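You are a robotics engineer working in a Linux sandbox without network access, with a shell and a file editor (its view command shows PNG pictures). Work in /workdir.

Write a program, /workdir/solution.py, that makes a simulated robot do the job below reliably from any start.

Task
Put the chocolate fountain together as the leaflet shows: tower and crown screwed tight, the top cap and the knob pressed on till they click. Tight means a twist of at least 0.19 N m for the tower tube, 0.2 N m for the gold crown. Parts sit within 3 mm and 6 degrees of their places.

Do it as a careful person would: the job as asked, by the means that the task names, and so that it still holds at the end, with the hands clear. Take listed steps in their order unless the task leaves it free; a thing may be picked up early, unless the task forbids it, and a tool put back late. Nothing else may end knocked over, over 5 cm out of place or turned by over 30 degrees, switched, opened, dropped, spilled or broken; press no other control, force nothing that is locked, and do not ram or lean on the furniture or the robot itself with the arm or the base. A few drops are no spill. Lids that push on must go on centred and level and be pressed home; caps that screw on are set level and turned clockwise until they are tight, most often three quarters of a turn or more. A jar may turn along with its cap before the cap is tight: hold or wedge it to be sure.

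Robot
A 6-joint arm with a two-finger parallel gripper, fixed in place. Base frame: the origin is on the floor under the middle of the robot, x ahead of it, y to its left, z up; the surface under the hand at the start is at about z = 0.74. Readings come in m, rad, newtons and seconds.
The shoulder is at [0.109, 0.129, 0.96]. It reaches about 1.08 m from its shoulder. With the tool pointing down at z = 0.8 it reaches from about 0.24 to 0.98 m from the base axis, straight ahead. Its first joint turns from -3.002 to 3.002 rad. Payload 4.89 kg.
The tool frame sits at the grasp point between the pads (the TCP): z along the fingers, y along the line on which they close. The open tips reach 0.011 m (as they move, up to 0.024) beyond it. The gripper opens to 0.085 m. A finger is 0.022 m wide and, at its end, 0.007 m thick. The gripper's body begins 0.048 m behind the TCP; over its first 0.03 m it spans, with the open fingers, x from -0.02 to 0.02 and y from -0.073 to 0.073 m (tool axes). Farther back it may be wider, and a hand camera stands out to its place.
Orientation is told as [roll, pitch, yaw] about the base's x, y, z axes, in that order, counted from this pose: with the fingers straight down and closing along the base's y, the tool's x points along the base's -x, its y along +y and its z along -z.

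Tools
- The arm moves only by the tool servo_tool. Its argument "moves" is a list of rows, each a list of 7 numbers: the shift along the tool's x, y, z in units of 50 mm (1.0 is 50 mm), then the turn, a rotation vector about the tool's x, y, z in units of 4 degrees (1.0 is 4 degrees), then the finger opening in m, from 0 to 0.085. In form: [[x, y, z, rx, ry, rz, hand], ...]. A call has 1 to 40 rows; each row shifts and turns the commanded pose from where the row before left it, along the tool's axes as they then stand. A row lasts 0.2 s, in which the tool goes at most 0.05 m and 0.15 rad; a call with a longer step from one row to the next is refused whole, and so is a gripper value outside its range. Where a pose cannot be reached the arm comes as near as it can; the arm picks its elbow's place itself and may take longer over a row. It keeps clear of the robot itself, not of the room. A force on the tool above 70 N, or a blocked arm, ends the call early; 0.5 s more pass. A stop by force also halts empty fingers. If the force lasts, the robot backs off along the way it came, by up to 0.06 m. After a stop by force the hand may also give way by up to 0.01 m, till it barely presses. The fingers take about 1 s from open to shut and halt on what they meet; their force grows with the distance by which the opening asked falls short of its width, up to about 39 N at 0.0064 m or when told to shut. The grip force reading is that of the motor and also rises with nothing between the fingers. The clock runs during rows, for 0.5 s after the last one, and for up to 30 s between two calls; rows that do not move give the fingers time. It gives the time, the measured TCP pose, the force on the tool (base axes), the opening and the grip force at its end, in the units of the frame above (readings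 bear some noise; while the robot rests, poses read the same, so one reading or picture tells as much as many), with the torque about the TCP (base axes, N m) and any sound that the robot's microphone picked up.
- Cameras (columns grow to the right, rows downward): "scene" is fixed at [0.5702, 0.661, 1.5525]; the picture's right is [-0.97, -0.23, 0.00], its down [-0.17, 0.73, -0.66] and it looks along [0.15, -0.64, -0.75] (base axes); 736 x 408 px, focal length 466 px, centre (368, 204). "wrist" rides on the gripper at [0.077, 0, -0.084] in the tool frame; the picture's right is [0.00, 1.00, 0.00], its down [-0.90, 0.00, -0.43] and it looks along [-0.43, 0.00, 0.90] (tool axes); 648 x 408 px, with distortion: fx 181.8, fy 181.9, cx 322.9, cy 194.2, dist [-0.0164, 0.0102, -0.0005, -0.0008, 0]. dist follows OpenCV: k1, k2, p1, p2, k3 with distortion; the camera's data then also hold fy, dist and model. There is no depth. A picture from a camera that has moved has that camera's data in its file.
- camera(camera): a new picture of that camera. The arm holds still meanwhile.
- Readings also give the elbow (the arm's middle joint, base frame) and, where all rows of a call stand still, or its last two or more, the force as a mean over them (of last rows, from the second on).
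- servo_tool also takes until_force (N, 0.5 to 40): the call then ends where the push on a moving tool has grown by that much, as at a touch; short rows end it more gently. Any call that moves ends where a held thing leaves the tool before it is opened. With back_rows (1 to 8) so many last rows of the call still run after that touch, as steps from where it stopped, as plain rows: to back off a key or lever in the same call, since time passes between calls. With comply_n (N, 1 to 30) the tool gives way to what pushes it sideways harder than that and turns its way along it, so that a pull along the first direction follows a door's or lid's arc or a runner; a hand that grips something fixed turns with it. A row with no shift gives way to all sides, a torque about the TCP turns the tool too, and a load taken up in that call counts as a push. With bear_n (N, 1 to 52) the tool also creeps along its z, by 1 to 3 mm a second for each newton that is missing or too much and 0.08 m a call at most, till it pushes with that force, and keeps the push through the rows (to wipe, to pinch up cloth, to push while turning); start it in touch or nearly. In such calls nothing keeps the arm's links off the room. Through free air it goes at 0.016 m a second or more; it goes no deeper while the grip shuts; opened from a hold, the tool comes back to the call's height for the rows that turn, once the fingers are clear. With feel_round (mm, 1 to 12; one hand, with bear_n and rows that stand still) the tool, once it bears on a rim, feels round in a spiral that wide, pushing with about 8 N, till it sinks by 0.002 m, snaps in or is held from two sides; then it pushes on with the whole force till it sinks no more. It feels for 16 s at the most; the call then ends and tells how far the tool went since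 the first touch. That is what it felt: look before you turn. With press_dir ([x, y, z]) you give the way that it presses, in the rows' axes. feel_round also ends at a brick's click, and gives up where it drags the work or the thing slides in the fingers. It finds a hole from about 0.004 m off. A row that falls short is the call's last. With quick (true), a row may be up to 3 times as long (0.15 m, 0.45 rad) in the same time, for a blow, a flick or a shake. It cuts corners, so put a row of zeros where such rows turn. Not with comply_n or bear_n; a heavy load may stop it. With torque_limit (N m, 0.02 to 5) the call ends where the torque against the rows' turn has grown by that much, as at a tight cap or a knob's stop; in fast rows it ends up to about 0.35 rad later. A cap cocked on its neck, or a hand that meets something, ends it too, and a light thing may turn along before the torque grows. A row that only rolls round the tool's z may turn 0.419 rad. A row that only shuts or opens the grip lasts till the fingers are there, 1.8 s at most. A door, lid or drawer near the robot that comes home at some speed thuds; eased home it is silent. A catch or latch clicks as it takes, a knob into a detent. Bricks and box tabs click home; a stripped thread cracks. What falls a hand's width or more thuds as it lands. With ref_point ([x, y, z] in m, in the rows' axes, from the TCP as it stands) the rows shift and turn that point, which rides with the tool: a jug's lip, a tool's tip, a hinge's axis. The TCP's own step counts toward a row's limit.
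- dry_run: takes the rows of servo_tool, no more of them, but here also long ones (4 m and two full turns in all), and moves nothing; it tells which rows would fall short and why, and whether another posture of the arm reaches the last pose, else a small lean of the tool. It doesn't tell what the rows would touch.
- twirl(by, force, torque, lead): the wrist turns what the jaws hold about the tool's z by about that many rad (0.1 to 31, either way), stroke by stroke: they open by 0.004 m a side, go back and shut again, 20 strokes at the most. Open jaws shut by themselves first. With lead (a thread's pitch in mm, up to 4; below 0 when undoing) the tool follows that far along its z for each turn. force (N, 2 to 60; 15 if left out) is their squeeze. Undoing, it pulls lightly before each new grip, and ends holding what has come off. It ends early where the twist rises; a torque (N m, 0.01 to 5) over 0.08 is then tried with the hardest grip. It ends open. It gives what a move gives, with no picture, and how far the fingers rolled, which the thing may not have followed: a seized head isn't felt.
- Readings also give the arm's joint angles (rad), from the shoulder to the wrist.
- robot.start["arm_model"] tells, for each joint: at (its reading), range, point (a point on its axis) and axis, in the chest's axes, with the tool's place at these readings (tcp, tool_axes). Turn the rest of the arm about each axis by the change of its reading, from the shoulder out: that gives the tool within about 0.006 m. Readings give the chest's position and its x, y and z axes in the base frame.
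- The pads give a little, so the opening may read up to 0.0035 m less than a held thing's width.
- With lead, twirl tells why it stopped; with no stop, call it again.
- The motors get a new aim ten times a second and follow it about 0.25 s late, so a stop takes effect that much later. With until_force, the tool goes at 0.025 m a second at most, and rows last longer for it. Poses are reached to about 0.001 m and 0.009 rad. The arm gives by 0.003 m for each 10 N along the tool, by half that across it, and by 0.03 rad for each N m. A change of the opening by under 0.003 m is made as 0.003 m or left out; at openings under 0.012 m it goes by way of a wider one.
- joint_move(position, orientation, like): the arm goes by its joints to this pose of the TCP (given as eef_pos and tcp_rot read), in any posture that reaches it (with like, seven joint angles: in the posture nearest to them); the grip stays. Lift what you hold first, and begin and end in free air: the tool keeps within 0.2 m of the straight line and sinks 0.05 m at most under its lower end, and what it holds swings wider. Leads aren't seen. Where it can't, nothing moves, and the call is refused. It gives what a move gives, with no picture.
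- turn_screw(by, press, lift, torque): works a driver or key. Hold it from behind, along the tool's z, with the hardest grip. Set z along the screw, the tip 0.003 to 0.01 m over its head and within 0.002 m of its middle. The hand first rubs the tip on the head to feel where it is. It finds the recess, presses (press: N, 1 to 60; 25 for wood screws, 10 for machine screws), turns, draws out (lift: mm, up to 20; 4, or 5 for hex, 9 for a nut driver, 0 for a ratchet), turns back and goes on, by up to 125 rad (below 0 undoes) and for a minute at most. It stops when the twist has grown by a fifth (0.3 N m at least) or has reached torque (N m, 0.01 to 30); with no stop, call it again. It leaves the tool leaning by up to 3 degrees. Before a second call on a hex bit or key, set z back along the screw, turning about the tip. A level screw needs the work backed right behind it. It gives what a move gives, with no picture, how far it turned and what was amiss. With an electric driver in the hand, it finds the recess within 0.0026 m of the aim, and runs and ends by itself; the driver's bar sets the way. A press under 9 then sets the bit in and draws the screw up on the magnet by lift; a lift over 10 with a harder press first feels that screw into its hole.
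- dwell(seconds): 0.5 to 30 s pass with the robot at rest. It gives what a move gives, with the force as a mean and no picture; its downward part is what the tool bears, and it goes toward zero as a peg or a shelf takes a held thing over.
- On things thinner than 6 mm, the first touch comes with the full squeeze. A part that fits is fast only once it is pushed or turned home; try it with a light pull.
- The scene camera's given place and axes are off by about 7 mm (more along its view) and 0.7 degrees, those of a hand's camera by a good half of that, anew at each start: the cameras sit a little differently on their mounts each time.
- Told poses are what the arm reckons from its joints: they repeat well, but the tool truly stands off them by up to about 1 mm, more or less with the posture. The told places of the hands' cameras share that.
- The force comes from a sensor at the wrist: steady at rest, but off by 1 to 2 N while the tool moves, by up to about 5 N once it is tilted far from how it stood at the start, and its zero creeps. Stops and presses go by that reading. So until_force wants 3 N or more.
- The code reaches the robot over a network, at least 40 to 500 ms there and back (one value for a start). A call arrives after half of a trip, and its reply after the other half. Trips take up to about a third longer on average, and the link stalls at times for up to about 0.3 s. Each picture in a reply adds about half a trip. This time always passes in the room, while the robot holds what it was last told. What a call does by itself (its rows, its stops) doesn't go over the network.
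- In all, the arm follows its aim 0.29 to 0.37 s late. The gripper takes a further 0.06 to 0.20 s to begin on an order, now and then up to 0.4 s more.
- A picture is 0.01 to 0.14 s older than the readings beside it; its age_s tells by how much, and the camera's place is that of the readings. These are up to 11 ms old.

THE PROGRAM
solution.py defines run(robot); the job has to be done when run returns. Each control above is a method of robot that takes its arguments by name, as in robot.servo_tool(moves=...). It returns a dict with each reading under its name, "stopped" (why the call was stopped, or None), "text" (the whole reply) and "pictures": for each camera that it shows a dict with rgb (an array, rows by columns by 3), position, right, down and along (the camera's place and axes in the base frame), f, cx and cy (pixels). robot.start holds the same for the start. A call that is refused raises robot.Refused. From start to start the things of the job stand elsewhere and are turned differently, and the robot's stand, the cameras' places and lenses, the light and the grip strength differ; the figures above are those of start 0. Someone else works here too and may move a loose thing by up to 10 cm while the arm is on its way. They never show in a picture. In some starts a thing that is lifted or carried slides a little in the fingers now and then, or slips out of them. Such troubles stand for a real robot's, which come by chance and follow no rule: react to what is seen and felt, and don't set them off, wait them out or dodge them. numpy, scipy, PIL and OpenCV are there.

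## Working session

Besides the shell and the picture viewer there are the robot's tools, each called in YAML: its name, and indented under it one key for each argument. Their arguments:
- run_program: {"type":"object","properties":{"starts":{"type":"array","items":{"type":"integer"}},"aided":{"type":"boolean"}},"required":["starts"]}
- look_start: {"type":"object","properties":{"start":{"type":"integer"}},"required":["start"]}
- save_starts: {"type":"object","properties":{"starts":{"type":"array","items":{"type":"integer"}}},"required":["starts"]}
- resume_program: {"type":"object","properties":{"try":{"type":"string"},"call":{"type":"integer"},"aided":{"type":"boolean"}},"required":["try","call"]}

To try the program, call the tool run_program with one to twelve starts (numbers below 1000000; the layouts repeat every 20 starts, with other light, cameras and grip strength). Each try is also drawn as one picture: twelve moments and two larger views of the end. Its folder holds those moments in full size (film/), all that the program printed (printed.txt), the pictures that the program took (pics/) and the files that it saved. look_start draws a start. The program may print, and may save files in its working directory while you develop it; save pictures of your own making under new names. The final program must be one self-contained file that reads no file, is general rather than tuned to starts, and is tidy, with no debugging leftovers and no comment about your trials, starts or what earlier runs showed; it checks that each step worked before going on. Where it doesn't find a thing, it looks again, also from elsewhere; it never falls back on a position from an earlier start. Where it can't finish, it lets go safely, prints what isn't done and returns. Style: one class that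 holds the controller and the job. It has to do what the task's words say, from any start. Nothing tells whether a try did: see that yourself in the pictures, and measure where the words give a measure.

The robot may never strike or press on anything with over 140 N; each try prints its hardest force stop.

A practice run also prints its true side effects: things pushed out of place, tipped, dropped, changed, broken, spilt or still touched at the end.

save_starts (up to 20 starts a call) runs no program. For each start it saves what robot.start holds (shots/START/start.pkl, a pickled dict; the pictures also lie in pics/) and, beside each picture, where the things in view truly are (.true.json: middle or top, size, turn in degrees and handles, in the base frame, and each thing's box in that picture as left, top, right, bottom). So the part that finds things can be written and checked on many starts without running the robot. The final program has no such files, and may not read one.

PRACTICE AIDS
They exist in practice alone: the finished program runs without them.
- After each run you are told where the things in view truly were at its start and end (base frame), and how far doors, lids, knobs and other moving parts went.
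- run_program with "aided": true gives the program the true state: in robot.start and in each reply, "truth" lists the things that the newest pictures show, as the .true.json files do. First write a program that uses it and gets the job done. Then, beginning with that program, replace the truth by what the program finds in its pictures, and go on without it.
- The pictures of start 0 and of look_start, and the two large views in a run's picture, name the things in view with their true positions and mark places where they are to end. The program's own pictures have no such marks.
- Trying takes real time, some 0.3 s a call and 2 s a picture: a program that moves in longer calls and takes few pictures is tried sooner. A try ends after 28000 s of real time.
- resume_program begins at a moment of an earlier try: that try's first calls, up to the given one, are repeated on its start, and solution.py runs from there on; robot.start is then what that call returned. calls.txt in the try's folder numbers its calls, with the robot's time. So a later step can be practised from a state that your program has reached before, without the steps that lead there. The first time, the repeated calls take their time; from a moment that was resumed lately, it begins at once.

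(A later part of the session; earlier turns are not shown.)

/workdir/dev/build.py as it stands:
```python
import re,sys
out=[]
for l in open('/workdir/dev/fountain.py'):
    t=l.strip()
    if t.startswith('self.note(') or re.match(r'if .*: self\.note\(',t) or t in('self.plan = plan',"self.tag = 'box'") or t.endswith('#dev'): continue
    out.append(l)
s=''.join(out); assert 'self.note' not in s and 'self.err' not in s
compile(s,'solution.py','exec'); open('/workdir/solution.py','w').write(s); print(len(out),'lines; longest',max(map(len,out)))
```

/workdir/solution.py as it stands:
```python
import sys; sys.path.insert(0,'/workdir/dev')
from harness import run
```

```bash
cd /workdir && sed -i '1538d' dev/fountain.py && python3 dev/build.py && grep -n "self.note\|#dev\|truth" solution.py; awk 'length>120' solution.py | head; sed -n 1,420p solution.py
```

```text
1874 lines; longest 120
"""Puts the chocolate fountain together.

Everything is found by matching wire models to the edges in the pictures. Grasps, views and
routes are chosen from many candidates with a model of the arm and of what stands around.
Lengths are in metres, except in the tables of shapes, which are in millimetres.
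"""
from contextlib import suppress
from itertools import product
from types import SimpleNamespace as Record

import cv2
import numpy as np
from scipy.spatial.transform import Rotation, Slerp

MM = 0.001
DEG = np.pi / 180
UP = np.array([0.0, 0.0, 1.0])
DOWNWARD = np.diag([-1.0, 1.0, -1.0])

# The job
TABLE = 0.74
WORK_AREA = (0.26, 0.5)     # half sizes of the rectangle round the base that is searched first
RIM = 0.098                 # height of the bowl
KNOB_OFFSET = 0.128         # from the tower's axis to the knob's
PITCH = 0.003               # of both threads
LEAD = 0.021                # of the auger's flight
TIGHT = 0.27                # N m, safely above what is asked for either thread
STANDOFF = 0.05             # length of the straight way in and out at a grasp
SKIM = 0.018                # the knob's way runs along the table's edge, so it is lifted no more than this
HOVER = 0.014               # gap under a part that waits over its place

# The robot
OPEN = 0.085
NIP = 0.022                 # opening with which the fingers go round a thin edge
HALF_PAD = 0.011
LENS = np.array([0.077, 0.0, -0.084])
ARM_FOOT = np.array([0.06, 0.0])
UPPER_ARM, FOREARM, WRIST_SIDE, WRIST_AHEAD, TOOL = 0.425, 0.392, 0.134, 0.1, 0.242
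JOINT_LOW = np.array([-2.9, -1.6, 0.2, -1.1, 0.45, -2.98])
JOINT_HIGH = np.array([2.9, 1.9, 2.7, 4.7, 2.7, 2.98])

# How far a fit may shift and turn a thing, along and about x, y and z
STANDING = [0.01, 0.01, 0.002, 1e-4, 1e-4, 0.05]
LOOSE = [0.01, 0.01, 0.006, 0.2, 0.2, 0.2]

# Cell size and margin of the tables of distances
CELL = 0.5 * MM
APRON = 60 * MM

# How many poses are worked on at once
BATCH = 600


def batches(count, size=BATCH):
    """Slices that cut so many items into batches."""
    return [slice(first, first + size) for first in range(0, count, size)]


def unit(v):
    return v / np.maximum(np.linalg.norm(v, axis=-1, keepdims=True), 1e-12)


def turn(vector):
    """Rotation matrices for rotation vectors of any leading shape."""
    vector = np.asarray(vector, float)
    return Rotation.from_rotvec(vector.reshape(-1, 3)).as_matrix().reshape(vector.shape + (3,))


def about(axis, angle):
    """Rotation matrices for turns about the x, y or z axis."""
    return turn(np.multiply.outer(angle, np.eye(3)['xyz'.index(axis)]))


def ramp(value, zero, one):
    """Rises from 0 to 1 between two values."""
    return np.clip((value - zero) / (one - zero), 0, 1)


def angle_between(a, b):
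    return np.arccos(np.clip(np.sum(unit(a) * unit(b), -1), -1, 1))


def distance_table(outlines):
    """For a drawing of polygons: its lowest corner, the signed distance in each cell and the top of each column."""
    low = np.min(outlines, (0, 1)) - APRON
    size = np.ceil((np.max(outlines, (0, 1)) + APRON - low) / CELL).astype(int)
    solid = np.zeros(size[::-1], np.uint8)
    for outline in outlines:
        cv2.fillPoly(solid, [np.round((outline - low) / CELL).astype(np.int32)], 1)
    inside = cv2.distanceTransform(solid, cv2.DIST_L2, 5)
    outside = cv2.distanceTransform(1 - solid, cv2.DIST_L2, 5)
    tops = np.where(solid.any(0), low[1] + (len(solid) - 1 - solid[::-1].argmax(0)) * CELL, -1)
    return low, (outside - np.maximum(inside - 1, 0)) * CELL, tops


def wire_model(rims, faint, walls, lines):
    """Points and tangents along edges, how many of the first are plain to see, and strips along walls."""
    points, tangents, strips = [np.zeros((0, 3))], [np.zeros((0, 3))], [np.zeros((0, 4))]
    for radius, height in (*rims, *faint):
        a = np.linspace(0, 2 * np.pi, int(14 + radius * 0.9), endpoint=False)
        points.append(np.c_[radius * np.cos(a), radius * np.sin(a), height + 0 * a] * MM)
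        tangents.append(np.c_[-np.sin(a), np.cos(a), 0 * a])
    for a, b in np.array(lines, float).reshape(-1, 2, 3):
        n = int(np.clip(np.linalg.norm(b - a) / 5, 3, 24))
        points.append((a + np.outer(np.arange(n) + 0.5, b - a) / n) * MM)
        tangents.append(np.tile(unit(b - a), (n, 1)))
    for chain in walls:
        for a, b in zip(np.array(chain[:-1], float), np.array(chain[1:], float)):
            n = int(np.ceil(np.linalg.norm(b - a) / 5))
            strips.append(np.c_[(a + np.outer(np.arange(n) + 0.5, b - a) / n) * MM, np.tile(unit(b - a), (n, 1))])
    plain = sum(map(len, points[:len(points) - len(faint)]))
    return np.vstack(points), np.vstack(tangents), plain, np.vstack(strips)


def shape(section, half_width=0, rims=(), faint=(), walls=(), lines=(), colour=None, spots=()):
    """A body: its section is turned about z, or drawn out along y by half_width each way.

    rims and faint are circles (radius, height), walls are chains of (radius, height) that give
    silhouettes, lines are straight edges, and spots are points that have the body's colour.
    """
    section, half_width = np.array(section, float) * MM, half_width * MM
    outlines = [section] if half_width else [section, section * [-1, 1]]
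    chain = np.vstack([np.linspace(a, b, 1 + int(np.linalg.norm(b - a) / 0.02), endpoint=False)
                       for a, b in zip(section, np.roll(section, -1, 0))])
    skin = np.insert(chain, 1, 0, axis=1)
    if half_width:
        skin = skin + np.linspace(-half_width, half_width, 8)[:, None, None] * [0, 1, 0]
    else:
        skin = skin[skin[:, 0] >= section[:, 0].max() / 3] @ about('z', np.arange(12) * np.pi / 6)
    centre = (np.min(outlines, (0, 1)) + np.max(outlines, (0, 1))) / 2
    form = Record(half_width=half_width, radius=section[:, 0].max(), height=section[:, 1].max(),
                  middle=np.array([centre[0], 0, centre[1]]), skin=skin.reshape(-1, 3),
                  reach=np.hypot(np.linalg.norm(section - centre, axis=1).max(), half_width),
                  colour=colour, spots=np.reshape(spots, (-1, 3)) * MM)
    form.low, form.distances, form.tops = distance_table(outlines)
    form.points, form.tangents, form.plain, form.strips = wire_model(rims, faint, walls, lines)
    return form


def around(radius, height, count=10):
    """Points on a level circle."""
    return [(radius * np.cos(a), radius * np.sin(a), height) for a in np.arange(count) * 2 * np.pi / count]


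def loop(*corners):
    """The sides of a polygon."""
    return [(a, b) for a, b in zip(corners, corners[1:] + corners[:1])]


def ring(bore, radius, height, colour):
    """The shape of a plain ring."""
    return shape([(bore, 0), (radius, 0), (radius, height), (bore, height)],
                 rims=[(bore, height), (radius, height)], faint=[(bore, 0), (radius, 0)],
                 walls=[[(radius, 0), (radius, height)]],
                 colour=colour, spots=around((bore + radius) / 2, height * 0.7))


def tier(radius):
    """The shape of a tier: a dome with a hub on top."""
    dome = [(21.7 + (radius - 21.7) * r, h) for r, h in ((1, 1.3), (0.9, 8), (0.66, 15.5), (0.35, 20), (0, 22))]
    underside = [(17.25, 14), (19, 11), (radius - 15, 8), (radius - 3, 0), (radius, 0)]
    return shape(dome + [(21.7, 34), (17.25, 34)] + underside,
                 rims=[(17.25, 34), (21.7, 34), (radius, 1.3)], faint=[(21.7, 22), (19, 11)],
                 walls=[dome + [(21.7, 34)]], colour='grey', spots=around(*dome[3]))


def board(length, width):
    """The shape of a board on which parts are laid out."""
    x, y = length / 2, width / 2
    return shape([(-x, 0), (x, 0), (x, 8), (-x, 8)], y, lines=loop((-x, -y, 8), (x, -y, 8), (x, y, 8), (-x, y, 8)),
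                 colour='blue', spots=list(product((8 - x, 0, x - 8), (8 - y, 0, y - 8), (8,))))


FLIGHT = [(12 * np.sin(2 * np.pi * t), -12 * np.cos(2 * np.pi * t), 17.7 + 21 * t) for t in np.linspace(0, 7, 71)]
SHAPES = {
    'bowl': shape([(0, 0), (72, 0), (72, 50), (95.8, 96), (95.8, 98), (89, 98), (66, 60), (20.85, 60),
                   (20.85, 74), (18.4, 74), (18.4, 62), (0, 62)], rims=[(95.8, 98), (89, 98)]),
    'control box': shape([(-152, 0), (-60, 0), (-60, 32), (-152, 32)], 32,
                         lines=loop((-92, -32, 32), (-152, -32, 32), (-152, 32, 32), (-92, 32, 32))[:3],
                         colour='black', spots=list(product((-144, -132, -120), (-24, -12, 12, 24), (32,)))),
    'leaflet': shape([(0, 0), (193, 0), (145, 263), (142, 265)], 210,
                     lines=loop((0, -210, 1), (142, -210, 265), (142, 210, 265), (0, 210, 1)), colour='white',
                     spots=[(142 * k, y, 265 * k) for k in (0.04, 0.35, 0.65, 0.96) for y in range(-200, 201, 100)]),
    'tier board': board(240, 220),
    'peg board': board(220, 200),
    'peg': shape([(0, 0), (13, 0), (13, 16), (0, 16)]),
    'pin': shape([(0, 0), (3, 0), (3, 9), (0, 9)], rims=[(3, 9)], faint=[(3, 0)], walls=[[(3, 0), (3, 9)]]),
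    'auger': shape([(0, 0), (11.8, 0), (11.8, 165), (4, 166), (3, 178), (0, 178)], rims=[(11.7, 0), (11.7, 16.5)],
                   lines=list(zip(FLIGHT, FLIGHT[1:])), walls=[[(11.7, 0), (11.7, 16.5)], [(3.8, 166), (3.4, 176)]],
                   colour='grey', spots=[(0, 0, h) for h in range(8, 170, 16)]),
    'tube': shape([(13.25, 0), (17, 0), (17, 54), (20.3, 54), (20.3, 58), (17, 58), (17, 169), (15, 172),
                   (13.25, 172)],
                  rims=[(16.8, 169.5), (20.3, 54), (20.3, 58), (16.8, 0.3)], faint=[(13.25, 172), (13.25, 0)],
                  walls=[[(16.9, 0), (16.9, 54)], [(16.9, 58), (16.9, 169)]],
                  colour='grey', spots=[(0, 0, h) for h in range(6, 172, 16)]),
    'guard': ring(21.7, 25.1, 26, None),
    'spacer': ring(17.45, 20.7, 22, 'black'),
    'large tier': tier(65.75),
    'middle tier': tier(53.8),
    'small tier': tier(42.1),
    'crown': shape([(17.5, 0), (22.3, 0), (22.3, 22), (25.9, 22), (25.9, 26), (13.8, 26), (13.8, 16), (17.5, 16)],
                   rims=[(25.9, 26), (13.8, 26)], faint=[(22.3, 0), (13.8, 16)], walls=[[(22.3, 0), (22.3, 22)]],
                   colour='gold', spots=around(20, 24)),
    'cap': shape([(0, 6), (10, 6), (10, 0), (12, 0), (12, 7), (18.2, 7), (18.2, 9.5), (7.6, 9.5), (7.6, 25.5),
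                  (0, 25.5)],
                 rims=[(18.2, 9.2)], faint=[(7.6, 25.3), (10.25, 9.5), (12, 0), (10, 0), (18.2, 7)],
                 walls=[[(7.6, 10), (7.6, 25)], [(12, 0), (12, 7)]],
                 colour='white', spots=around(14.5, 10) + around(3, 26, 3)),
    'knob': shape([(0, 0), (13.8, 0), (13.1, 16.5), (11.5, 18.5), (0, 18.5)], rims=[(11.5, 18.5), (13.8, 0)],
                  faint=[(13.1, 16.5)], walls=[[(13.8, 0), (13.1, 16.5)]], colour='red', spots=around(8, 12)),
}


def part(kind, grips, seat, caught, mouth, sure, tilts):
    """How a part is handled.

    Each of its grips gives the radius that is pinched, the height of the pads' lowest edge and a cost.
    Over the base's foot, it first meets its place at the height mouth, has entered at caught and ends at
    seat. A close fit that scores sure or more is believed. It may rest at the given tilts, the usual one first.
    """
    return Record(kind=kind, grips=np.array(grips) * [MM, MM, 1], seat=seat * MM, caught=(caught - seat) * MM,
                  mouth=mouth * MM, sure=sure, tilts=np.array(tilts) * DEG)


TUBE_GRIPS = [(17, low, 0) for low in range(137, 64, -12)] + [(17, 149, 0.5), (17, 26, 1), (17, 4, 1)]
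# In the leaflet's order
PARTS = {
    'auger': part('auger', [(12, 135, 0), (12, 100, 1), (12, 60, 1), (12, 20, 1)], 62, 68, 78, 0.28, (90, 73)),
    'tube': part('tube', TUBE_GRIPS, 68, 110, 240, 0.3, (92, 0, 72)),
    'guard': part('guard', [(25, 6, 0), (25, 15, 1)], 62, 67, 240, 0.45, (0, 90)),
    'large tier': part('large tier', [(21.7, 24, 0)], 106, 208, 240, 0.42, (0, 180)),
    'lower spacer': part('spacer', [(20.7, 6, 0), (20.7, 12, 1)], 140, 222, 240, 0.42, (0, 90)),
    'middle tier': part('middle tier', [(21.7, 24, 0)], 148, 208, 240, 0.42, (0, 180)),
    'upper spacer': part('spacer', [(20.7, 6, 0), (20.7, 12, 1)], 182, 222, 240, 0.42, (0, 90)),
    'small tier': part('small tier', [(21.7, 24, 0)], 190, 208, 240, 0.42, (0, 180)),
    'crown': part('crown', [(25.9, 11, 0), (25.9, 18, 1), (22.3, -10, 2)], 230, 234, 240, 0.42, (0, 75, 180)),
    'cap': part('cap', [(7.6, 12, 0), (7.6, 17, 1), (18.2, -3, 1)], 246, 253, 250, 0.38, (0, 120, 180)),
    'knob': part('knob', [(13.8, 5, 0), (13.8, 10, 1), (13.8, -15, 2)], 33, 39, 46, 0.38, (0, 88, 180)),
}
RINGS = list(PARTS)[2:8]
SCREWED = ('tube', 'crown')
PRESSED = ('cap', 'knob')
BASE = ['bowl', 'control box']
BOARDS = ['tier board', 'peg board']
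# How much lower than its seat a part ends once it is screwed or pressed home
SINK = {'tube': 0.006, 'crown': 0.006, 'cap': 0.002, 'knob': 0.002}
# The board that has a long part's peg, and the peg's place on it
PEGS = {'auger': ('tier board', [0.06, -0.075, 0.008]), 'tube': ('peg board', [0.06, 0.063, 0.008])}
# Where the things that can be slid aside are pinched
EDGES = {'leaflet': [0.141, 0, 0.26], 'bowl': [0.089, 0, 0.092]}
ODD_TILTS = np.arange(0, 181, 22.5) * DEG    # for a part that leans on something
SIDES = about('z', np.arange(48) * 7.5 * DEG)
POKES = np.array([(0, 0, 0)] + around(1.6, 0, 6) + around(3.4, 0, 12))[:, :2] * MM


def thing(kind, pos, rot=np.eye(3)):
    """A body of some shape with its foot at pos."""
    return Record(kind=kind, shape=SHAPES[kind], pos=np.array(pos, float), rot=np.array(rot, float))


def middle(body):
    return body.pos + body.rot @ body.shape.middle


def surface(body):
    """Points all over a thing."""
    return body.pos + body.shape.skin @ body.rot.T


def flipped(body):
    """A thing turned end for end."""
    return thing(body.kind, 2 * middle(body) - body.pos, body.rot @ about('x', np.pi))


def distance(body, points):
    """Signed distances from points to a thing."""
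    form, local = body.shape, (points - body.pos) @ body.rot
    across = local[..., 0] if form.half_width else np.hypot(local[..., 0], local[..., 1])
    u, v = (across - form.low[0]) / CELL, (local[..., 2] - form.low[1]) / CELL
    rows, columns = form.distances.shape
    column, row = np.clip(u + 0.5, 0, columns - 1).astype(int), np.clip(v + 0.5, 0, rows - 1).astype(int)
    flat, beyond = form.distances[row, column], np.hypot(u - column, v - row) * CELL
    flat = np.where(beyond > CELL, np.hypot(flat, beyond), flat)
    if not form.half_width:
        return flat
    side = np.abs(local[..., 1]) - form.half_width
    return np.where((flat > 0) & (side > 0), np.hypot(flat, side), np.maximum(flat, side))


def vacant(places, bodies):
    """Whether places lie outside the footprints of the short ones among some things."""
    free = np.ones(np.shape(places)[:-1], bool)
    for body in bodies:
        if body.kind not in PEGS:
            free &= np.linalg.norm((places - middle(body))[..., :2], axis=-1) > 0.8 * body.shape.radius
    return free


def upright(rot):
    """The nearest turn at which a thing's axis points up."""
    return turn(unit(np.cross(rot[:, 2], UP)) * angle_between(rot[:, 2], UP)) @ rot


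def heading(rot):
    """The turn about the vertical."""
    return np.arctan2(rot[1, 0], rot[0, 0])


def finger_tip(opening):
    """How far the finger tips reach beyond the TCP."""
    return np.sqrt(0.0571 ** 2 - (opening / 2 - 0.0049) ** 2) - 0.032


def hand_balls(opening):
    """Balls (x, y, z, radius) that cover the hand, in the tool frame."""
    half, tip = opening / 2 / MM, finger_tip(opening) / MM
    swing = np.arcsin(37.6 / 57.1) - np.arcsin((half - 4.9) / 57.1)
    knuckle = np.array([30.6, -83]) + 31.8 * np.array([np.cos(swing - 0.13), np.sin(swing - 0.13)])
    joint, inner = np.array([half + 25.7, tip - 51]), np.array([half + 7.8, tip - 44.6])
    side = [(x * (11 - radius), half + radius, tip - z, radius) for x in (-1, 0, 1)
            for z, radius in ((3.5, 3.5), (7, 4.8), (12, 5.7), (19, 5.7), (26, 5.7), (33, 6))]
    side += [(x, half + y, tip - z, 0) for x in (-11, 11)
             for y, z in ((1, 0), (6, 0), (1, 10), (9, 10), (1, 20), (9, 20))]
    for a, b, xs, radius, n in ((inner, joint, (-7, 7), 8, 3), (joint, knuckle, (-7, 7), 8, 5),
                                (knuckle, (30.6, -83), (0,), 10, 3), (inner, (12.7, -76.6), (-13, 0, 13), 7, 6)):
        side += [(x, y, z, radius) for x in xs for y, z in np.linspace(a, b, n)]
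    side += [(x, 14, -64, 16) for x in (-4, 4)] + [(0, 12, -94, 30), (-43, 7, -95, 13), (-43, 7, -110, 13)]
    side += [(-55, 17, -84, 0)]
    side = np.array(side, float)
    centre = [(0, 0, -64, 17), (0, 0, -125, 40), (0, 0, -150, 40), (0, 0, -175, 42), (0, 0, -205, 46),
              (55, 0, -116, 12), (84, 0, -98, 23)]
    return np.vstack([side, side * [1, -1, 1, 1], centre]) * MM


class Unfinished(Exception):
    """A step of the job can't be done."""


class Slipped(Exception):
    """The held part has left the fingers."""


class Fountain:
    """Controller and job."""

    def __init__(self, robot):
        self.robot = robot
        self.shoulder = np.append(ARM_FOOT, robot.start['chest position'][2])
        self.opening = OPEN
        self.mount = np.zeros(6)        # how far the hand camera is off its told place and axes
        self.balance = np.ones(3)       # gains that take out its colour cast
        self.table = TABLE
        self.floor = TABLE + 0.19       # the robot keeps above this until it knows what stands on the table
        self.things = {}
        self.homes = {}                 # where the base and the leaflet stood at first
        self.done = []
        self.mishaps = []               # TCP poses at which the present part could not be taken
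        self.regripped = set()          # parts that were set down again because they sat oddly in the hand
        self.slack = 0.0                # margin that is given up where nothing else works
        self.held = None                # the held part, in the tool frame
        self.clicked = False
        self.bumps = 0                  # how often the robot has been stopped by something that it did not expect
        self.read(robot.start)

    # ------------------------------------------------------------------ arm model

    def forward(self, q):
        """TCP places and axes, and balls that cover the arm, for joint angles (..., 6)."""
        q = np.asarray(q, float)
        angles = np.moveaxis(q, -1, 0)[..., None]
        out = np.cos(angles[0]) * [1, 0, 0] + np.sin(angles[0]) * [0, 1, 0]
        left = np.cross(UP, out)

        def along(a):
            return np.sin(a) * out + np.cos(a) * UP

        pitch = angles[1] + angles[2] - angles[3]
        ahead = along(pitch + np.pi / 2)
        z = np.cos(angles[4]) * left - np.sin(angles[4]) * along(pitch)
        x = -np.cos(angles[5]) * ahead - np.sin(angles[5]) * np.cross(z, ahead)
        elbow = self.shoulder + UPPER_ARM * along(angles[1])
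        wrist = elbow + FOREARM * along(angles[1] + angles[2])
        second = wrist + WRIST_SIDE * left
        third = second + WRIST_AHEAD * ahead
        balls = [(elbow + (self.shoulder - elbow) * k / 10 + side * left, 0.068)
                 for k in range(6) for side in (0.11, 0.17)]
        balls += [(elbow + (wrist - elbow) * k / 12 + 0.007 * left, 0.062 if k < 3 else 0.047) for k in range(13)]
        balls += [(elbow + 0.138 * left, 0.088), (elbow + 0.03 * left, 0.078)]
        balls += [(wrist + 0.02 * (wrist - elbow) + 0.02 * left, 0.074), (wrist + 0.09 * left, 0.05)]
        balls += [(second + k * ahead, 0.048) for k in (-0.025, 0.015, 0.055)]
        balls += [(third + k * z, 0.048) for k in (-0.025, 0.01)]
        return Record(pos=third + TOOL * z, rot=np.stack([x, np.cross(z, x), z], -1),
                      centres=np.stack([b[0] for b in balls], -2), radii=np.array([b[1] for b in balls]))

    def inverse(self, pos, rot):
        """Joint angles in the elbow-up posture for TCP poses; NaN where there are none."""
        z = rot[..., 2]
        third = pos - TOOL * z - self.shoulder
        with np.errstate(invalid='ignore'):
            span = np.hypot(third[..., 0], third[..., 1])
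            q1 = np.arctan2(third[..., 1], third[..., 0]) - np.arcsin(WRIST_SIDE / span)
            out = np.stack([np.cos(q1), np.sin(q1), 0 * q1], -1)
            q5 = np.arccos(np.clip(np.sum(z * np.cross(UP, out), -1), -1, 1))
            pitch = np.arctan2(-np.sum(z * out, -1), -z[..., 2] + 0 * q1)
            ahead = np.cos(pitch)[..., None] * out - np.sin(pitch)[..., None] * UP
            wrist = third - WRIST_AHEAD * ahead
            a, b = np.sum(wrist * out, -1), wrist[..., 2]
            q3 = np.arccos((a * a + b * b - UPPER_ARM ** 2 - FOREARM ** 2) / (2 * UPPER_ARM * FOREARM))
        q2 = np.arctan2(a, b) - np.arctan2(FOREARM * np.sin(q3), UPPER_ARM + FOREARM * np.cos(q3))
        q6 = np.arctan2(-np.sum(rot[..., 0] * np.cross(z, ahead), -1), -np.sum(rot[..., 0] * ahead, -1))
        return np.stack([q1, q2, q3, q2 + q3 - pitch, q5, q6], -1)

    @staticmethod
    def allowed(q):
        """Whether postures are well inside the joints' ranges and keep the hand off the forearm."""
        pitch = q[..., 1] + q[..., 2] - q[..., 3]
        return np.all((q > JOINT_LOW) & (q < JOINT_HIGH), -1) & (pitch > -2.1) & (pitch < 1.1)

    def gaps(self, q, balls, skip=()):
        """The least gap, up to 5 cm, between the robot and its surroundings in each posture."""
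```

run_program:
  starts: [332,333,334,335,336,337,338,339,340,341,342,351]
  aided: false

```text
start 332: the program ran to its end; ended at 650 s after 337 calls; force stops 0; side effects: none; picture: runs/068_start332/film.png
truly, at the start (base frame, m): fountain base middle [0.743, -0.086, 0.789], turned -92.0 degrees; auger middle [0.849, 0.093, 0.837], turned -85.0 degrees; pierced guard ring middle [0.778, 0.087, 0.761], turned -85.0 degrees; large fountain tier middle [0.854, 0.299, 0.762], turned 107.0 degrees; black spacer middle [0.706, 0.121, 0.759], turned 87.0 degrees; middle fountain tier middle [0.838, -0.365, 0.765], turned -91.0 degrees; black spacer middle [0.669, -0.428, 0.755], turned 43.0 degrees; small fountain tier middle [0.708, 0.221, 0.765], turned -47.0 degrees; tower tube middle [0.852, -0.263, 0.834], turned -91.0 degrees; gold crown middle [0.916, -0.242, 0.758], turned -12.0 degrees; white top cap middle [0.731, -0.327, 0.761], turned -91.0 degrees; red knob middle [0.864, -0.452, 0.749], turned -1.0 degrees
truly, at the end (base frame, m): fountain base middle [0.743, -0.086, 0.789], turned -92.0 degrees; large fountain tier middle [0.774, -0.086, 0.863], turned 75.0 degrees; middle fountain tier middle [0.772, -0.086, 0.905], turned -78.0 degrees; small fountain tier middle [0.773, -0.086, 0.947], turned -73.0 degrees; gold crown middle [0.772, -0.086, 0.977], turned 165.0 degrees; white top cap middle [0.772, -0.086, 0.997], turned -70.0 degrees; red knob middle [0.645, -0.083, 0.78], turned 35.0 degrees; blue tier board middle [0.784, 0.163, 0.751], turned -85.0 degrees

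start 333: the program ran to its end; ended at 619 s after 344 calls; force stops 0; side effects: none; picture: runs/068_start333/film.png
truly, at the start (base frame, m): fountain base middle [0.421, -0.693, 0.789], turned -137.0 degrees; auger middle [0.573, -0.629, 0.837], turned -135.0 degrees; pierced guard ring middle [0.539, -0.532, 0.761], turned 107.0 degrees; large fountain tier middle [0.716, -0.496, 0.763], turned -168.0 degrees; black spacer middle [0.45, -0.511, 0.759], turned 152.0 degrees; middle fountain tier middle [0.253, -0.968, 0.764], turned 172.0 degrees; black spacer middle [0.248, -0.722, 0.757], turned -111.0 degrees; small fountain tier middle [0.55, -0.375, 0.762], turned 135.0 degrees; tower tube middle [0.344, -0.858, 0.834], turned -135.0 degrees; gold crown middle [0.293, -0.808, 0.761], turned -135.0 degrees; white top cap middle [0.197, -0.826, 0.761], turned 48.0 degrees; red knob middle [0.125, -0.846, 0.757], turned 53.0 degrees
truly, at the end (base frame, m): fountain base middle [0.421, -0.693, 0.789], turned -137.0 degrees; auger middle [0.441, -0.715, 0.891], turned -136.0 degrees; pierced guard ring middle [0.441, -0.715, 0.815], turned 89.0 degrees; large fountain tier middle [0.442, -0.714, 0.863], turned 160.0 degrees; middle fountain tier middle [0.442, -0.716, 0.905], turned -168.0 degrees; small fountain tier middle [0.441, -0.715, 0.947], turned 110.0 degrees; gold crown middle [0.442, -0.715, 0.977], turned 51.0 degrees; white top cap middle [0.442, -0.715, 0.997], turned 69.0 degrees; red knob middle [0.355, -0.621, 0.78], turned 72.0 degrees; blue peg board middle [0.257, -0.86, 0.752], turned -135.0 degrees; fountain leaflet middle [0.599, -0.936, 0.873], turned -143.0 degrees; blue tier board middle [0.584,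 -0.533, 0.751], turned -135.0 degrees

start 334: the program ran to its end; ended at 645 s after 365 calls; force stops 0; side effects: none; picture: runs/068_start334/film.png
truly, at the start (base frame, m): fountain base middle [0.491, -0.639, 0.789], turned -132.0 degrees; auger middle [0.675, -0.541, 0.837], turned -134.0 degrees; pierced guard ring middle [0.612, -0.505, 0.761], turned 35.0 degrees; large fountain tier middle [0.76, -0.454, 0.765], turned -56.0 degrees; black spacer middle [0.549, -0.393, 0.756], turned -115.0 degrees; middle fountain tier middle [0.288, -0.924, 0.763], turned -8.0 degrees; black spacer middle [0.291, -0.663, 0.756], turned -117.0 degrees; small fountain tier middle [0.679, -0.321, 0.765], turned 172.0 degrees; tower tube middle [0.239, -0.712, 0.765], turned 152.0 degrees; gold crown middle [0.37, -0.74, 0.761], turned -137.0 degrees; white top cap middle [0.331, -0.797, 0.761], turned -172.0 degrees; red knob middle [0.257, -0.806, 0.757], turned -50.0 degrees
truly, at the end (base frame, m): fountain base middle [0.491, -0.639, 0.789], turned -132.0 degrees; pierced guard ring middle [0.513, -0.659, 0.815], turned 141.0 degrees; large fountain tier middle [0.514, -0.658, 0.863], turned -86.0 degrees; middle fountain tier middle [0.514, -0.659, 0.905], turned 8.0 degrees; small fountain tier middle [0.513, -0.659, 0.947], turned 142.0 degrees; gold crown middle [0.513, -0.658, 0.977], turned 47.0 degrees; white top cap middle [0.513, -0.658, 0.997], turned -156.0 degrees; red knob middle [0.418, -0.574, 0.78], turned -32.0 degrees; blue peg board middle [0.333, -0.791, 0.752], turned -137.0 degrees
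The guard slipped out of the fingers.
The crown slipped out of the fingers.

start 335: the program ran to its end; ended at 705 s after 353 calls; force stops 0; side effects: none; picture: runs/068_start335/film.png
truly, at the start (base frame, m): fountain base middle [0.46, -0.656, 0.789], turned -134.0 degrees; auger middle [0.631, -0.592, 0.837], turned -130.0 degrees; pierced guard ring middle [0.576, -0.545, 0.761], turned -130.0 degrees; large fountain tier middle [0.696, -0.496, 0.765], turned -130.0 degrees; black spacer middle [0.51, -0.447, 0.758], turned 58.0 degrees; middle fountain tier middle [0.256, -0.955, 0.763], turned 118.0 degrees; black spacer middle [0.302, -0.702, 0.759], turned 7.0 degrees; small fountain tier middle [0.58, -0.359, 0.764], turned 100.0 degrees; tower tube middle [0.421, -0.857, 0.765], turned -116.0 degrees; gold crown middle [0.328, -0.772, 0.761], turned -135.0 degrees; white top cap middle [0.144, -0.837, 0.754], turned -123.0 degrees; red knob middle [0.342, -0.872, 0.757], turned -81.0 degrees
truly, at the end (base frame, m): fountain base middle [0.46, -0.656, 0.789], turned -134.0 degrees; pierced guard ring middle [0.48, -0.676, 0.815], turned -137.0 degrees; large fountain tier middle [0.481, -0.677, 0.863], turned -137.0 degrees; middle fountain tier middle [0.482, -0.677, 0.905], turned 142.0 degrees; small fountain tier middle [0.481, -0.676, 0.947], turned 80.0 degrees; gold crown middle [0.481, -0.677, 0.977], turned 54.0 degrees; white top cap middle [0.481, -0.677, 0.997], turned -98.0 degrees; red knob middle [0.39, -0.588, 0.78], turned -72.0 degrees; blue peg board middle [0.293, -0.824, 0.752], turned -135.0 degrees; blue tier board middle [0.634, -0.496, 0.751], turned -130.0 degrees
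The middle tier slipped out of the fingers.

start 336: the program ran to its end; ended at 682 s after 343 calls; force stops 0; side effects: none; picture: runs/068_start336/film.png
truly, at the start (base frame, m): fountain base middle [0.742, -0.24, 0.789], turned -90.0 degrees; auger middle [0.85, -0.089, 0.837], turned -90.0 degrees; pierced guard ring middle [0.715, -0.07, 0.761], turned 20.0 degrees; large fountain tier middle [0.838, 0.026, 0.765], turned -90.0 degrees; black spacer middle [0.921, -0.105, 0.756], turned 150.0 degrees; middle fountain tier middle [0.845, -0.579, 0.765], turned 108.0 degrees; black spacer middle [0.667, -0.446, 0.756], turned 59.0 degrees; small fountain tier middle [0.665, 0.029, 0.764], turned 66.0 degrees; tower tube middle [0.699, -0.386, 0.764], turned 109.0 degrees; gold crown middle [0.778, -0.414, 0.761], turned -90.0 degrees; white top cap middle [0.726, -0.502, 0.761], turned -82.0 degrees; red knob middle [0.749, -0.53, 0.757], turned 158.0 degrees
truly, at the end (base frame, m): fountain base middle [0.742, -0.24, 0.789], turned -90.0 degrees; large fountain tier middle [0.773, -0.239, 0.863], turned -113.0 degrees; middle fountain tier middle [0.773, -0.239, 0.905], turned 130.0 degrees; small fountain tier middle [0.772, -0.239, 0.947], turned 44.0 degrees; gold crown middle [0.772, -0.24, 0.977], turned 97.0 degrees; white top cap middle [0.772, -0.24, 0.997], turned -67.0 degrees; red knob middle [0.644, -0.24, 0.78], turned -172.0 degrees; blue peg board middle [0.79, -0.476, 0.752], turned -90.0 degrees

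start 337: the program ran to its end; ended at 709 s after 352 calls; force stops 0; side effects: none; picture: runs/068_start337/film.png
truly, at the start (base frame, m): fountain base middle [0.433, -0.57, 0.789], turned -136.0 degrees; auger middle [0.6, -0.512, 0.837], turned -140.0 degrees; pierced guard ring middle [0.554, -0.457, 0.761], turned -140.0 degrees; large fountain tier middle [0.681, -0.429, 0.765], turned -140.0 degrees; black spacer middle [0.522, -0.395, 0.759], turned -140.0 degrees; middle fountain tier middle [0.208, -0.823, 0.764], turned 134.0 degrees; black spacer middle [0.206, -0.694, 0.759], turned 19.0 degrees; small fountain tier middle [0.614, -0.248, 0.762], turned 50.0 degrees; tower tube middle [0.422, -0.758, 0.764], turned -82.0 degrees; gold crown middle [0.328, -0.701, 0.761], turned -135.0 degrees; white top cap middle [0.354, -0.8, 0.761], turned -47.0 degrees; red knob middle [0.26, -0.894, 0.749], turned 129.0 degrees; blue tier board middle [0.619, -0.418, 0.751], turned -140.0 degrees
truly, at the end (base frame, m): fountain base middle [0.433, -0.57, 0.789], turned -136.0 degrees; large fountain tier middle [0.454, -0.592, 0.863], turned -166.0 degrees; middle fountain tier middle [0.454, -0.592, 0.905], turned 154.0 degrees; small fountain tier middle [0.454, -0.591, 0.947], turned 18.0 degrees; gold crown middle [0.454, -0.591, 0.977], turned 50.0 degrees; white top cap middle [0.454, -0.591, 0.997], turned -27.0 degrees; red knob middle [0.365, -0.5, 0.78], turned 174.0 degrees; blue tier board middle [0.619, -0.418, 0.751], turned -140.0 degrees

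start 338: the program ran to its end; ended at 616 s after 319 calls; force stops 0; side effects: none; picture: runs/068_start338/film.png
truly, at the start (base frame, m): fountain base middle [0.401, -0.535, 0.789], turned -134.0 degrees; auger middle [0.595, -0.476, 0.837], turned -137.0 degrees; pierced guard ring middle [0.546, -0.423, 0.761], turned -137.0 degrees; large fountain tier middle [0.671, -0.388, 0.765], turned -137.0 degrees; black spacer middle [0.511, -0.323, 0.759], turned -121.0 degrees; middle fountain tier middle [0.247, -0.831, 0.764], turned 46.0 degrees; black spacer middle [0.245, -0.618, 0.759], turned -135.0 degrees; small fountain tier middle [0.6, -0.282, 0.765], turned 137.0 degrees; tower tube middle [0.426, -0.749, 0.76], turned -15.0 degrees; gold crown middle [0.293, -0.666, 0.761], turned -135.0 degrees; white top cap middle [0.166, -0.755, 0.761], turned 136.0 degrees; red knob middle [0.127, -0.703, 0.757], turned 154.0 degrees; blue peg board middle [0.258, -0.718, 0.752], turned -135.0 degrees
truly, at the end (base frame, m): fountain base middle [0.401, -0.535, 0.789], turned -134.0 degrees; auger middle [0.422, -0.555, 0.891], turned -134.0 degrees; large fountain tier middle [0.421, -0.555, 0.863], turned -171.0 degrees; middle fountain tier middle [0.422, -0.556, 0.905], turned 59.0 degrees; small fountain tier middle [0.422, -0.556, 0.947], turned 106.0 degrees; gold crown middle [0.422, -0.556, 0.977], turned 44.0 degrees; white top cap middle [0.422, -0.556, 0.997], turned 159.0 degrees; red knob middle [0.33, -0.466, 0.78], turned -175.0 degrees; blue peg board middle [0.258, -0.718, 0.752], turned -135.0 degrees

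start 339: the program ran to its end; ended at 667 s after 345 calls; force stops 0; side effects: none; picture: runs/068_start339/film.png
truly, at the start (base frame, m): fountain base middle [0.52, -0.646, 0.789], turned -133.0 degrees; auger middle [0.692, -0.59, 0.837], turned -134.0 degrees; pierced guard ring middle [0.64, -0.54, 0.761], turned -134.0 degrees; large fountain tier middle [0.805, -0.473, 0.765], turned 122.0 degrees; black spacer middle [0.555, -0.454, 0.756], turned 154.0 degrees; middle fountain tier middle [0.354, -0.909, 0.765], turned 22.0 degrees; black spacer middle [0.36, -0.697, 0.759], turned 59.0 degrees; small fountain tier middle [0.661, -0.346, 0.763], turned 80.0 degrees; tower tube middle [0.504, -0.833, 0.764], turned -32.0 degrees; gold crown middle [0.399, -0.773, 0.761], turned -135.0 degrees; white top cap middle [0.306, -0.799, 0.761], turned -45.0 degrees; red knob middle [0.252, -0.81, 0.757], turned -48.0 degrees
truly, at the end (base frame, m): fountain base middle [0.52, -0.646, 0.789], turned -133.0 degrees; large fountain tier middle [0.542, -0.666, 0.863], turned 100.0 degrees; middle fountain tier middle [0.542, -0.666, 0.905], turned 37.0 degrees; small fountain tier middle [0.541, -0.667, 0.947], turned 58.0 degrees; gold crown middle [0.542, -0.666, 0.977], turned 30.0 degrees; white top cap middle [0.542, -0.666, 0.997], turned -30.0 degrees; red knob middle [0.449, -0.578, 0.78], turned -16.0 degrees; blue peg board middle [0.364, -0.826, 0.752], turned -135.0 degrees

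start 340: the program ran to its end; ended at 632 s after 333 calls; force stops 0; side effects: none; picture: runs/068_start340/film.png
truly, at the start (base frame, m): fountain base middle [0.774, -0.048, 0.789], turned -90.0 degrees; auger middle [0.85, 0.145, 0.837], turned -86.0 degrees; pierced guard ring middle [0.778, 0.14, 0.761], turned -86.0 degrees; large fountain tier middle [0.852, 0.307, 0.764], turned -27.0 degrees; black spacer middle [0.704, 0.125, 0.759], turned -111.0 degrees; middle fountain tier middle [0.853, -0.378, 0.764], turned 61.0 degrees; black spacer middle [0.689, -0.178, 0.757], turned 92.0 degrees; small fountain tier middle [0.711, 0.251, 0.765], turned -86.0 degrees; tower tube middle [0.902, -0.195, 0.765], turned 56.0 degrees; gold crown middle [0.778, -0.214, 0.761], turned -90.0 degrees; white top cap middle [0.743, -0.334, 0.761], turned -4.0 degrees; red knob middle [0.716, -0.403, 0.749], turned -166.0 degrees; blue tier board middle [0.785, 0.216, 0.751], turned -86.0 degrees
truly, at the end (base frame, m): fountain base middle [0.774, -0.048, 0.789], turned -90.0 degrees; large fountain tier middle [0.804, -0.048, 0.863], turned -59.0 degrees; middle fountain tier middle [0.804, -0.049, 0.905], turned 82.0 degrees; small fountain tier middle [0.803, -0.048, 0.947], turned -111.0 degrees; gold crown middle [0.803, -0.048, 0.977], turned 96.0 degrees; white top cap middle [0.803, -0.048, 0.997], turned 17.0 degrees; red knob middle [0.675, -0.048, 0.78], turned -171.0 degrees; blue peg board middle [0.79, -0.276, 0.752], turned -90.0 degrees

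start 341: the program ran to its end; ended at 683 s after 347 calls; force stops 0; side effects: none; picture: runs/068_start341/film.png
truly, at the start (base frame, m): fountain base middle [0.37, -0.643, 0.789], turned -131.0 degrees; auger middle [0.55, -0.589, 0.837], turned -139.0 degrees; pierced guard ring middle [0.506, -0.547, 0.761], turned -68.0 degrees; large fountain tier middle [0.726, -0.502, 0.762], turned -55.0 degrees; black spacer middle [0.578, -0.437, 0.759], turned -70.0 degrees; middle fountain tier middle [0.228, -0.887, 0.765], turned -135.0 degrees; black spacer middle [0.212, -0.688, 0.758], turned 49.0 degrees; small fountain tier middle [0.551, -0.334, 0.762], turned -167.0 degrees; tower tube middle [0.308, -0.823, 0.834], turned -135.0 degrees; gold crown middle [0.258, -0.772, 0.761], turned -135.0 degrees; white top cap middle [0.167, -0.819, 0.761], turned 149.0 degrees; red knob middle [0.09, -0.863, 0.749], turned 136.0 degrees
truly, at the end (base frame, m): fountain base middle [0.37, -0.643, 0.789], turned -131.0 degrees; pierced guard ring middle [0.393, -0.663, 0.815], turned 66.0 degrees; large fountain tier middle [0.393, -0.663, 0.863], turned -81.0 degrees; middle fountain tier middle [0.392, -0.663, 0.905], turned -124.0 degrees; small fountain tier middle [0.392, -0.663, 0.947], turned 167.0 degrees; gold crown middle [0.392, -0.663, 0.977], turned 50.0 degrees; white top cap middle [0.392, -0.663, 0.997], turned 169.0 degrees; red knob middle [0.295, -0.579, 0.78], turned -174.0 degrees; blue tier board middle [0.568, -0.495, 0.751], turned -139.0 degrees
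The guard slipped out of the fingers.

start 342: the program ran to its end; ended at 635 s after 350 calls; force stops 0; side effects: none; picture: runs/068_start342/film.png
truly, at the start (base frame, m): fountain base middle [0.75, -0.256, 0.789], turned -87.0 degrees; auger middle [0.86, -0.055, 0.837], turned -77.0 degrees; pierced guard ring middle [0.79, -0.072, 0.761], turned -77.0 degrees; large fountain tier middle [0.839, 0.102, 0.764], turned 29.0 degrees; black spacer middle [0.686, -0.063, 0.759], turned -160.0 degrees; middle fountain tier middle [0.843, -0.507, 0.765], turned -91.0 degrees; black spacer middle [0.682, -0.406, 0.758], turned 177.0 degrees; small fountain tier middle [0.685, 0.064, 0.765], turned 151.0 degrees; tower tube middle [0.899, -0.378, 0.765], turned 89.0 degrees; gold crown middle [0.785, -0.404, 0.761], turned -91.0 degrees; white top cap middle [0.736, -0.47, 0.761], turned -91.0 degrees; red knob middle [0.744, -0.598, 0.749], turned -179.0 degrees
truly, at the end (base frame, m): fountain base middle [0.75, -0.256, 0.789], turned -87.0 degrees; pierced guard ring middle [0.78, -0.255, 0.815], turned -89.0 degrees; large fountain tier middle [0.78, -0.254, 0.863], turned 0.0 degrees; middle fountain tier middle [0.78, -0.255, 0.905], turned -83.0 degrees; small fountain tier middle [0.78, -0.255, 0.947], turned 122.0 degrees; gold crown middle [0.78, -0.254, 0.977], turned 90.0 degrees; white top cap middle [0.78, -0.254, 0.997], turned -80.0 degrees; red knob middle [0.652, -0.262, 0.78], turned -158.0 degrees; blue tier board middle [0.785, 0.004, 0.751], turned -77.0 degrees
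The auger slipped out of the fingers.

start 351: the program ran to its end; ended at 1013 s after 494 calls; force stops 0; side effects: none; picture: runs/068_start351/film.png
truly, at the start (base frame, m): fountain base middle [0.876, -0.253, 0.789], turned 92.0 degrees; auger middle [0.751, -0.427, 0.837], turned 89.0 degrees; pierced guard ring middle [0.874, -0.428, 0.761], turned 71.0 degrees; large fountain tier middle [0.698, -0.605, 0.762], turned -123.0 degrees; black spacer middle [0.692, -0.399, 0.756], turned 172.0 degrees; middle fountain tier middle [0.74, 0.005, 0.765], turned 91.0 degrees; black spacer middle [0.919, 0.049, 0.759], turned 78.0 degrees; small fountain tier middle [0.938, -0.532, 0.764], turned 3.0 degrees; tower tube middle [0.639, -0.113, 0.76], turned 2.0 degrees; gold crown middle [0.806, -0.095, 0.761], turned 84.0 degrees; white top cap middle [0.831, -0.014, 0.761], turned 62.0 degrees; red knob middle [0.83, 0.103, 0.749], turned -35.0 degrees; blue peg board middle [0.81, -0.024, 0.752], turned 90.0 degrees; fountain leaflet middle [0.531, -0.253, 0.873], turned 94.0 degrees
truly, at the end (base frame, m): fountain base middle [0.875, -0.256, 0.789], turned 88.0 degrees; large fountain tier middle [0.846, -0.255, 0.863], turned -106.0 degrees; middle fountain tier middle [0.846, -0.255, 0.905], turned 71.0 degrees; small fountain tier middle [0.846, -0.256, 0.947], turned 8.0 degrees; gold crown middle [0.846, -0.255, 0.977], turned -70.0 degrees; white top cap middle [0.846, -0.255, 0.997], turned 47.0 degrees; red knob middle [0.974, -0.259, 0.78], turned -148.0 degrees; fountain leaflet middle [0.535, -0.244, 0.873], turned 93.0 degrees; blue tier board middle [0.809, -0.503, 0.751], turned 89.0 degrees; blue peg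 board middle [0.81, -0.024, 0.752], turned 90.0 degrees
```

```bash
cd /workdir && for d in runs/068_start*; do echo "== $d"; cat $d/printed.txt; grep -ci "click" $d/calls.txt; grep -i "crack\|thud" $d/calls.txt | head -5; done; ls runs/068_start351; head -c 1500 runs/068_start351/calls.txt
```

```text
== runs/068_start332
0
== runs/068_start333
0
== runs/068_start334
The guard slipped out of the fingers.
The crown slipped out of the fingers.
0
== runs/068_start335
The middle tier slipped out of the fingers.
0
== runs/068_start336
0
== runs/068_start337
0
== runs/068_start338
0
== runs/068_start339
0
== runs/068_start340
0
== runs/068_start341
The guard slipped out of the fingers.
0
== runs/068_start342
The auger slipped out of the fingers.
0
== runs/068_start351
0
calls.txt
film
film.png
pics
printed.txt
solution.py
1 3.7 s servo_tool
2 3.9 s camera
3 7.3 s servo_tool
4 7.5 s camera
5 11.1 s servo_tool
6 11.3 s camera
7 14.7 s servo_tool
8 14.9 s camera
9 17.9 s servo_tool
10 18.2 s camera
11 20.5 s servo_tool
12 20.7 s camera
13 22.6 s servo_tool
14 22.9 s camera
15 25.6 s servo_tool
16 25.8 s camera
17 28.7 s servo_tool
18 28.9 s camera
19 31.6 s servo_tool
20 31.8 s camera
21 34.0 s servo_tool
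22 34.3 s camera
23 36.3 s servo_tool
24 36.6 s camera
25 38.8 s servo_tool
26 39.0 s camera
27 72.0 s servo_tool
28 72.2 s camera
29 74.1 s servo_tool
30 74.3 s camera
31 78.9 s servo_tool
32 79.2 s camera
33 80.6 s servo_tool
34 82.5 s servo_tool
35 83.6 s servo_tool
36 84.7 s servo_tool
37 85.7 s servo_tool
38 87.6 s servo_tool
39 90.4 s servo_tool
40 93.5 s servo_tool
41 93.8 s camera
42 95.1 s servo_tool
43 96.2 s servo_tool
44 97.2 s servo_tool
45 99.8 s servo_tool
46 101.3 s servo_tool
47 102.9 s servo_tool
48 105.0 s servo_tool
49 105.2 s camera
50 111.0 s servo_tool
51 111.2 s camera
52 113.0 s servo_tool
53 113.2 s camera
54 120.7 s servo_tool
55 120.9 s camera
56 122.3 s servo_tool
57 124.2 s servo_tool
58 126.5 s servo_tool
59 129.4 s servo_tool
60 135.5 s servo_tool
61 135.8 s camera
62 137.1 s servo_tool
63 138.2 s servo_tool
64 139.2 s servo_tool
65 147.9 s servo_tool
66 149.4 s servo_tool
67 151.0 s servo_tool
68 158.7 s servo_tool
69 161.5 s servo_tool
70 162.6 s servo_tool
71 163.6 s servo_tool
72 164.9 s servo_tool
73 166.6 s servo_tool
74 172.2 s servo_tool
75 175.9 s servo_t
```

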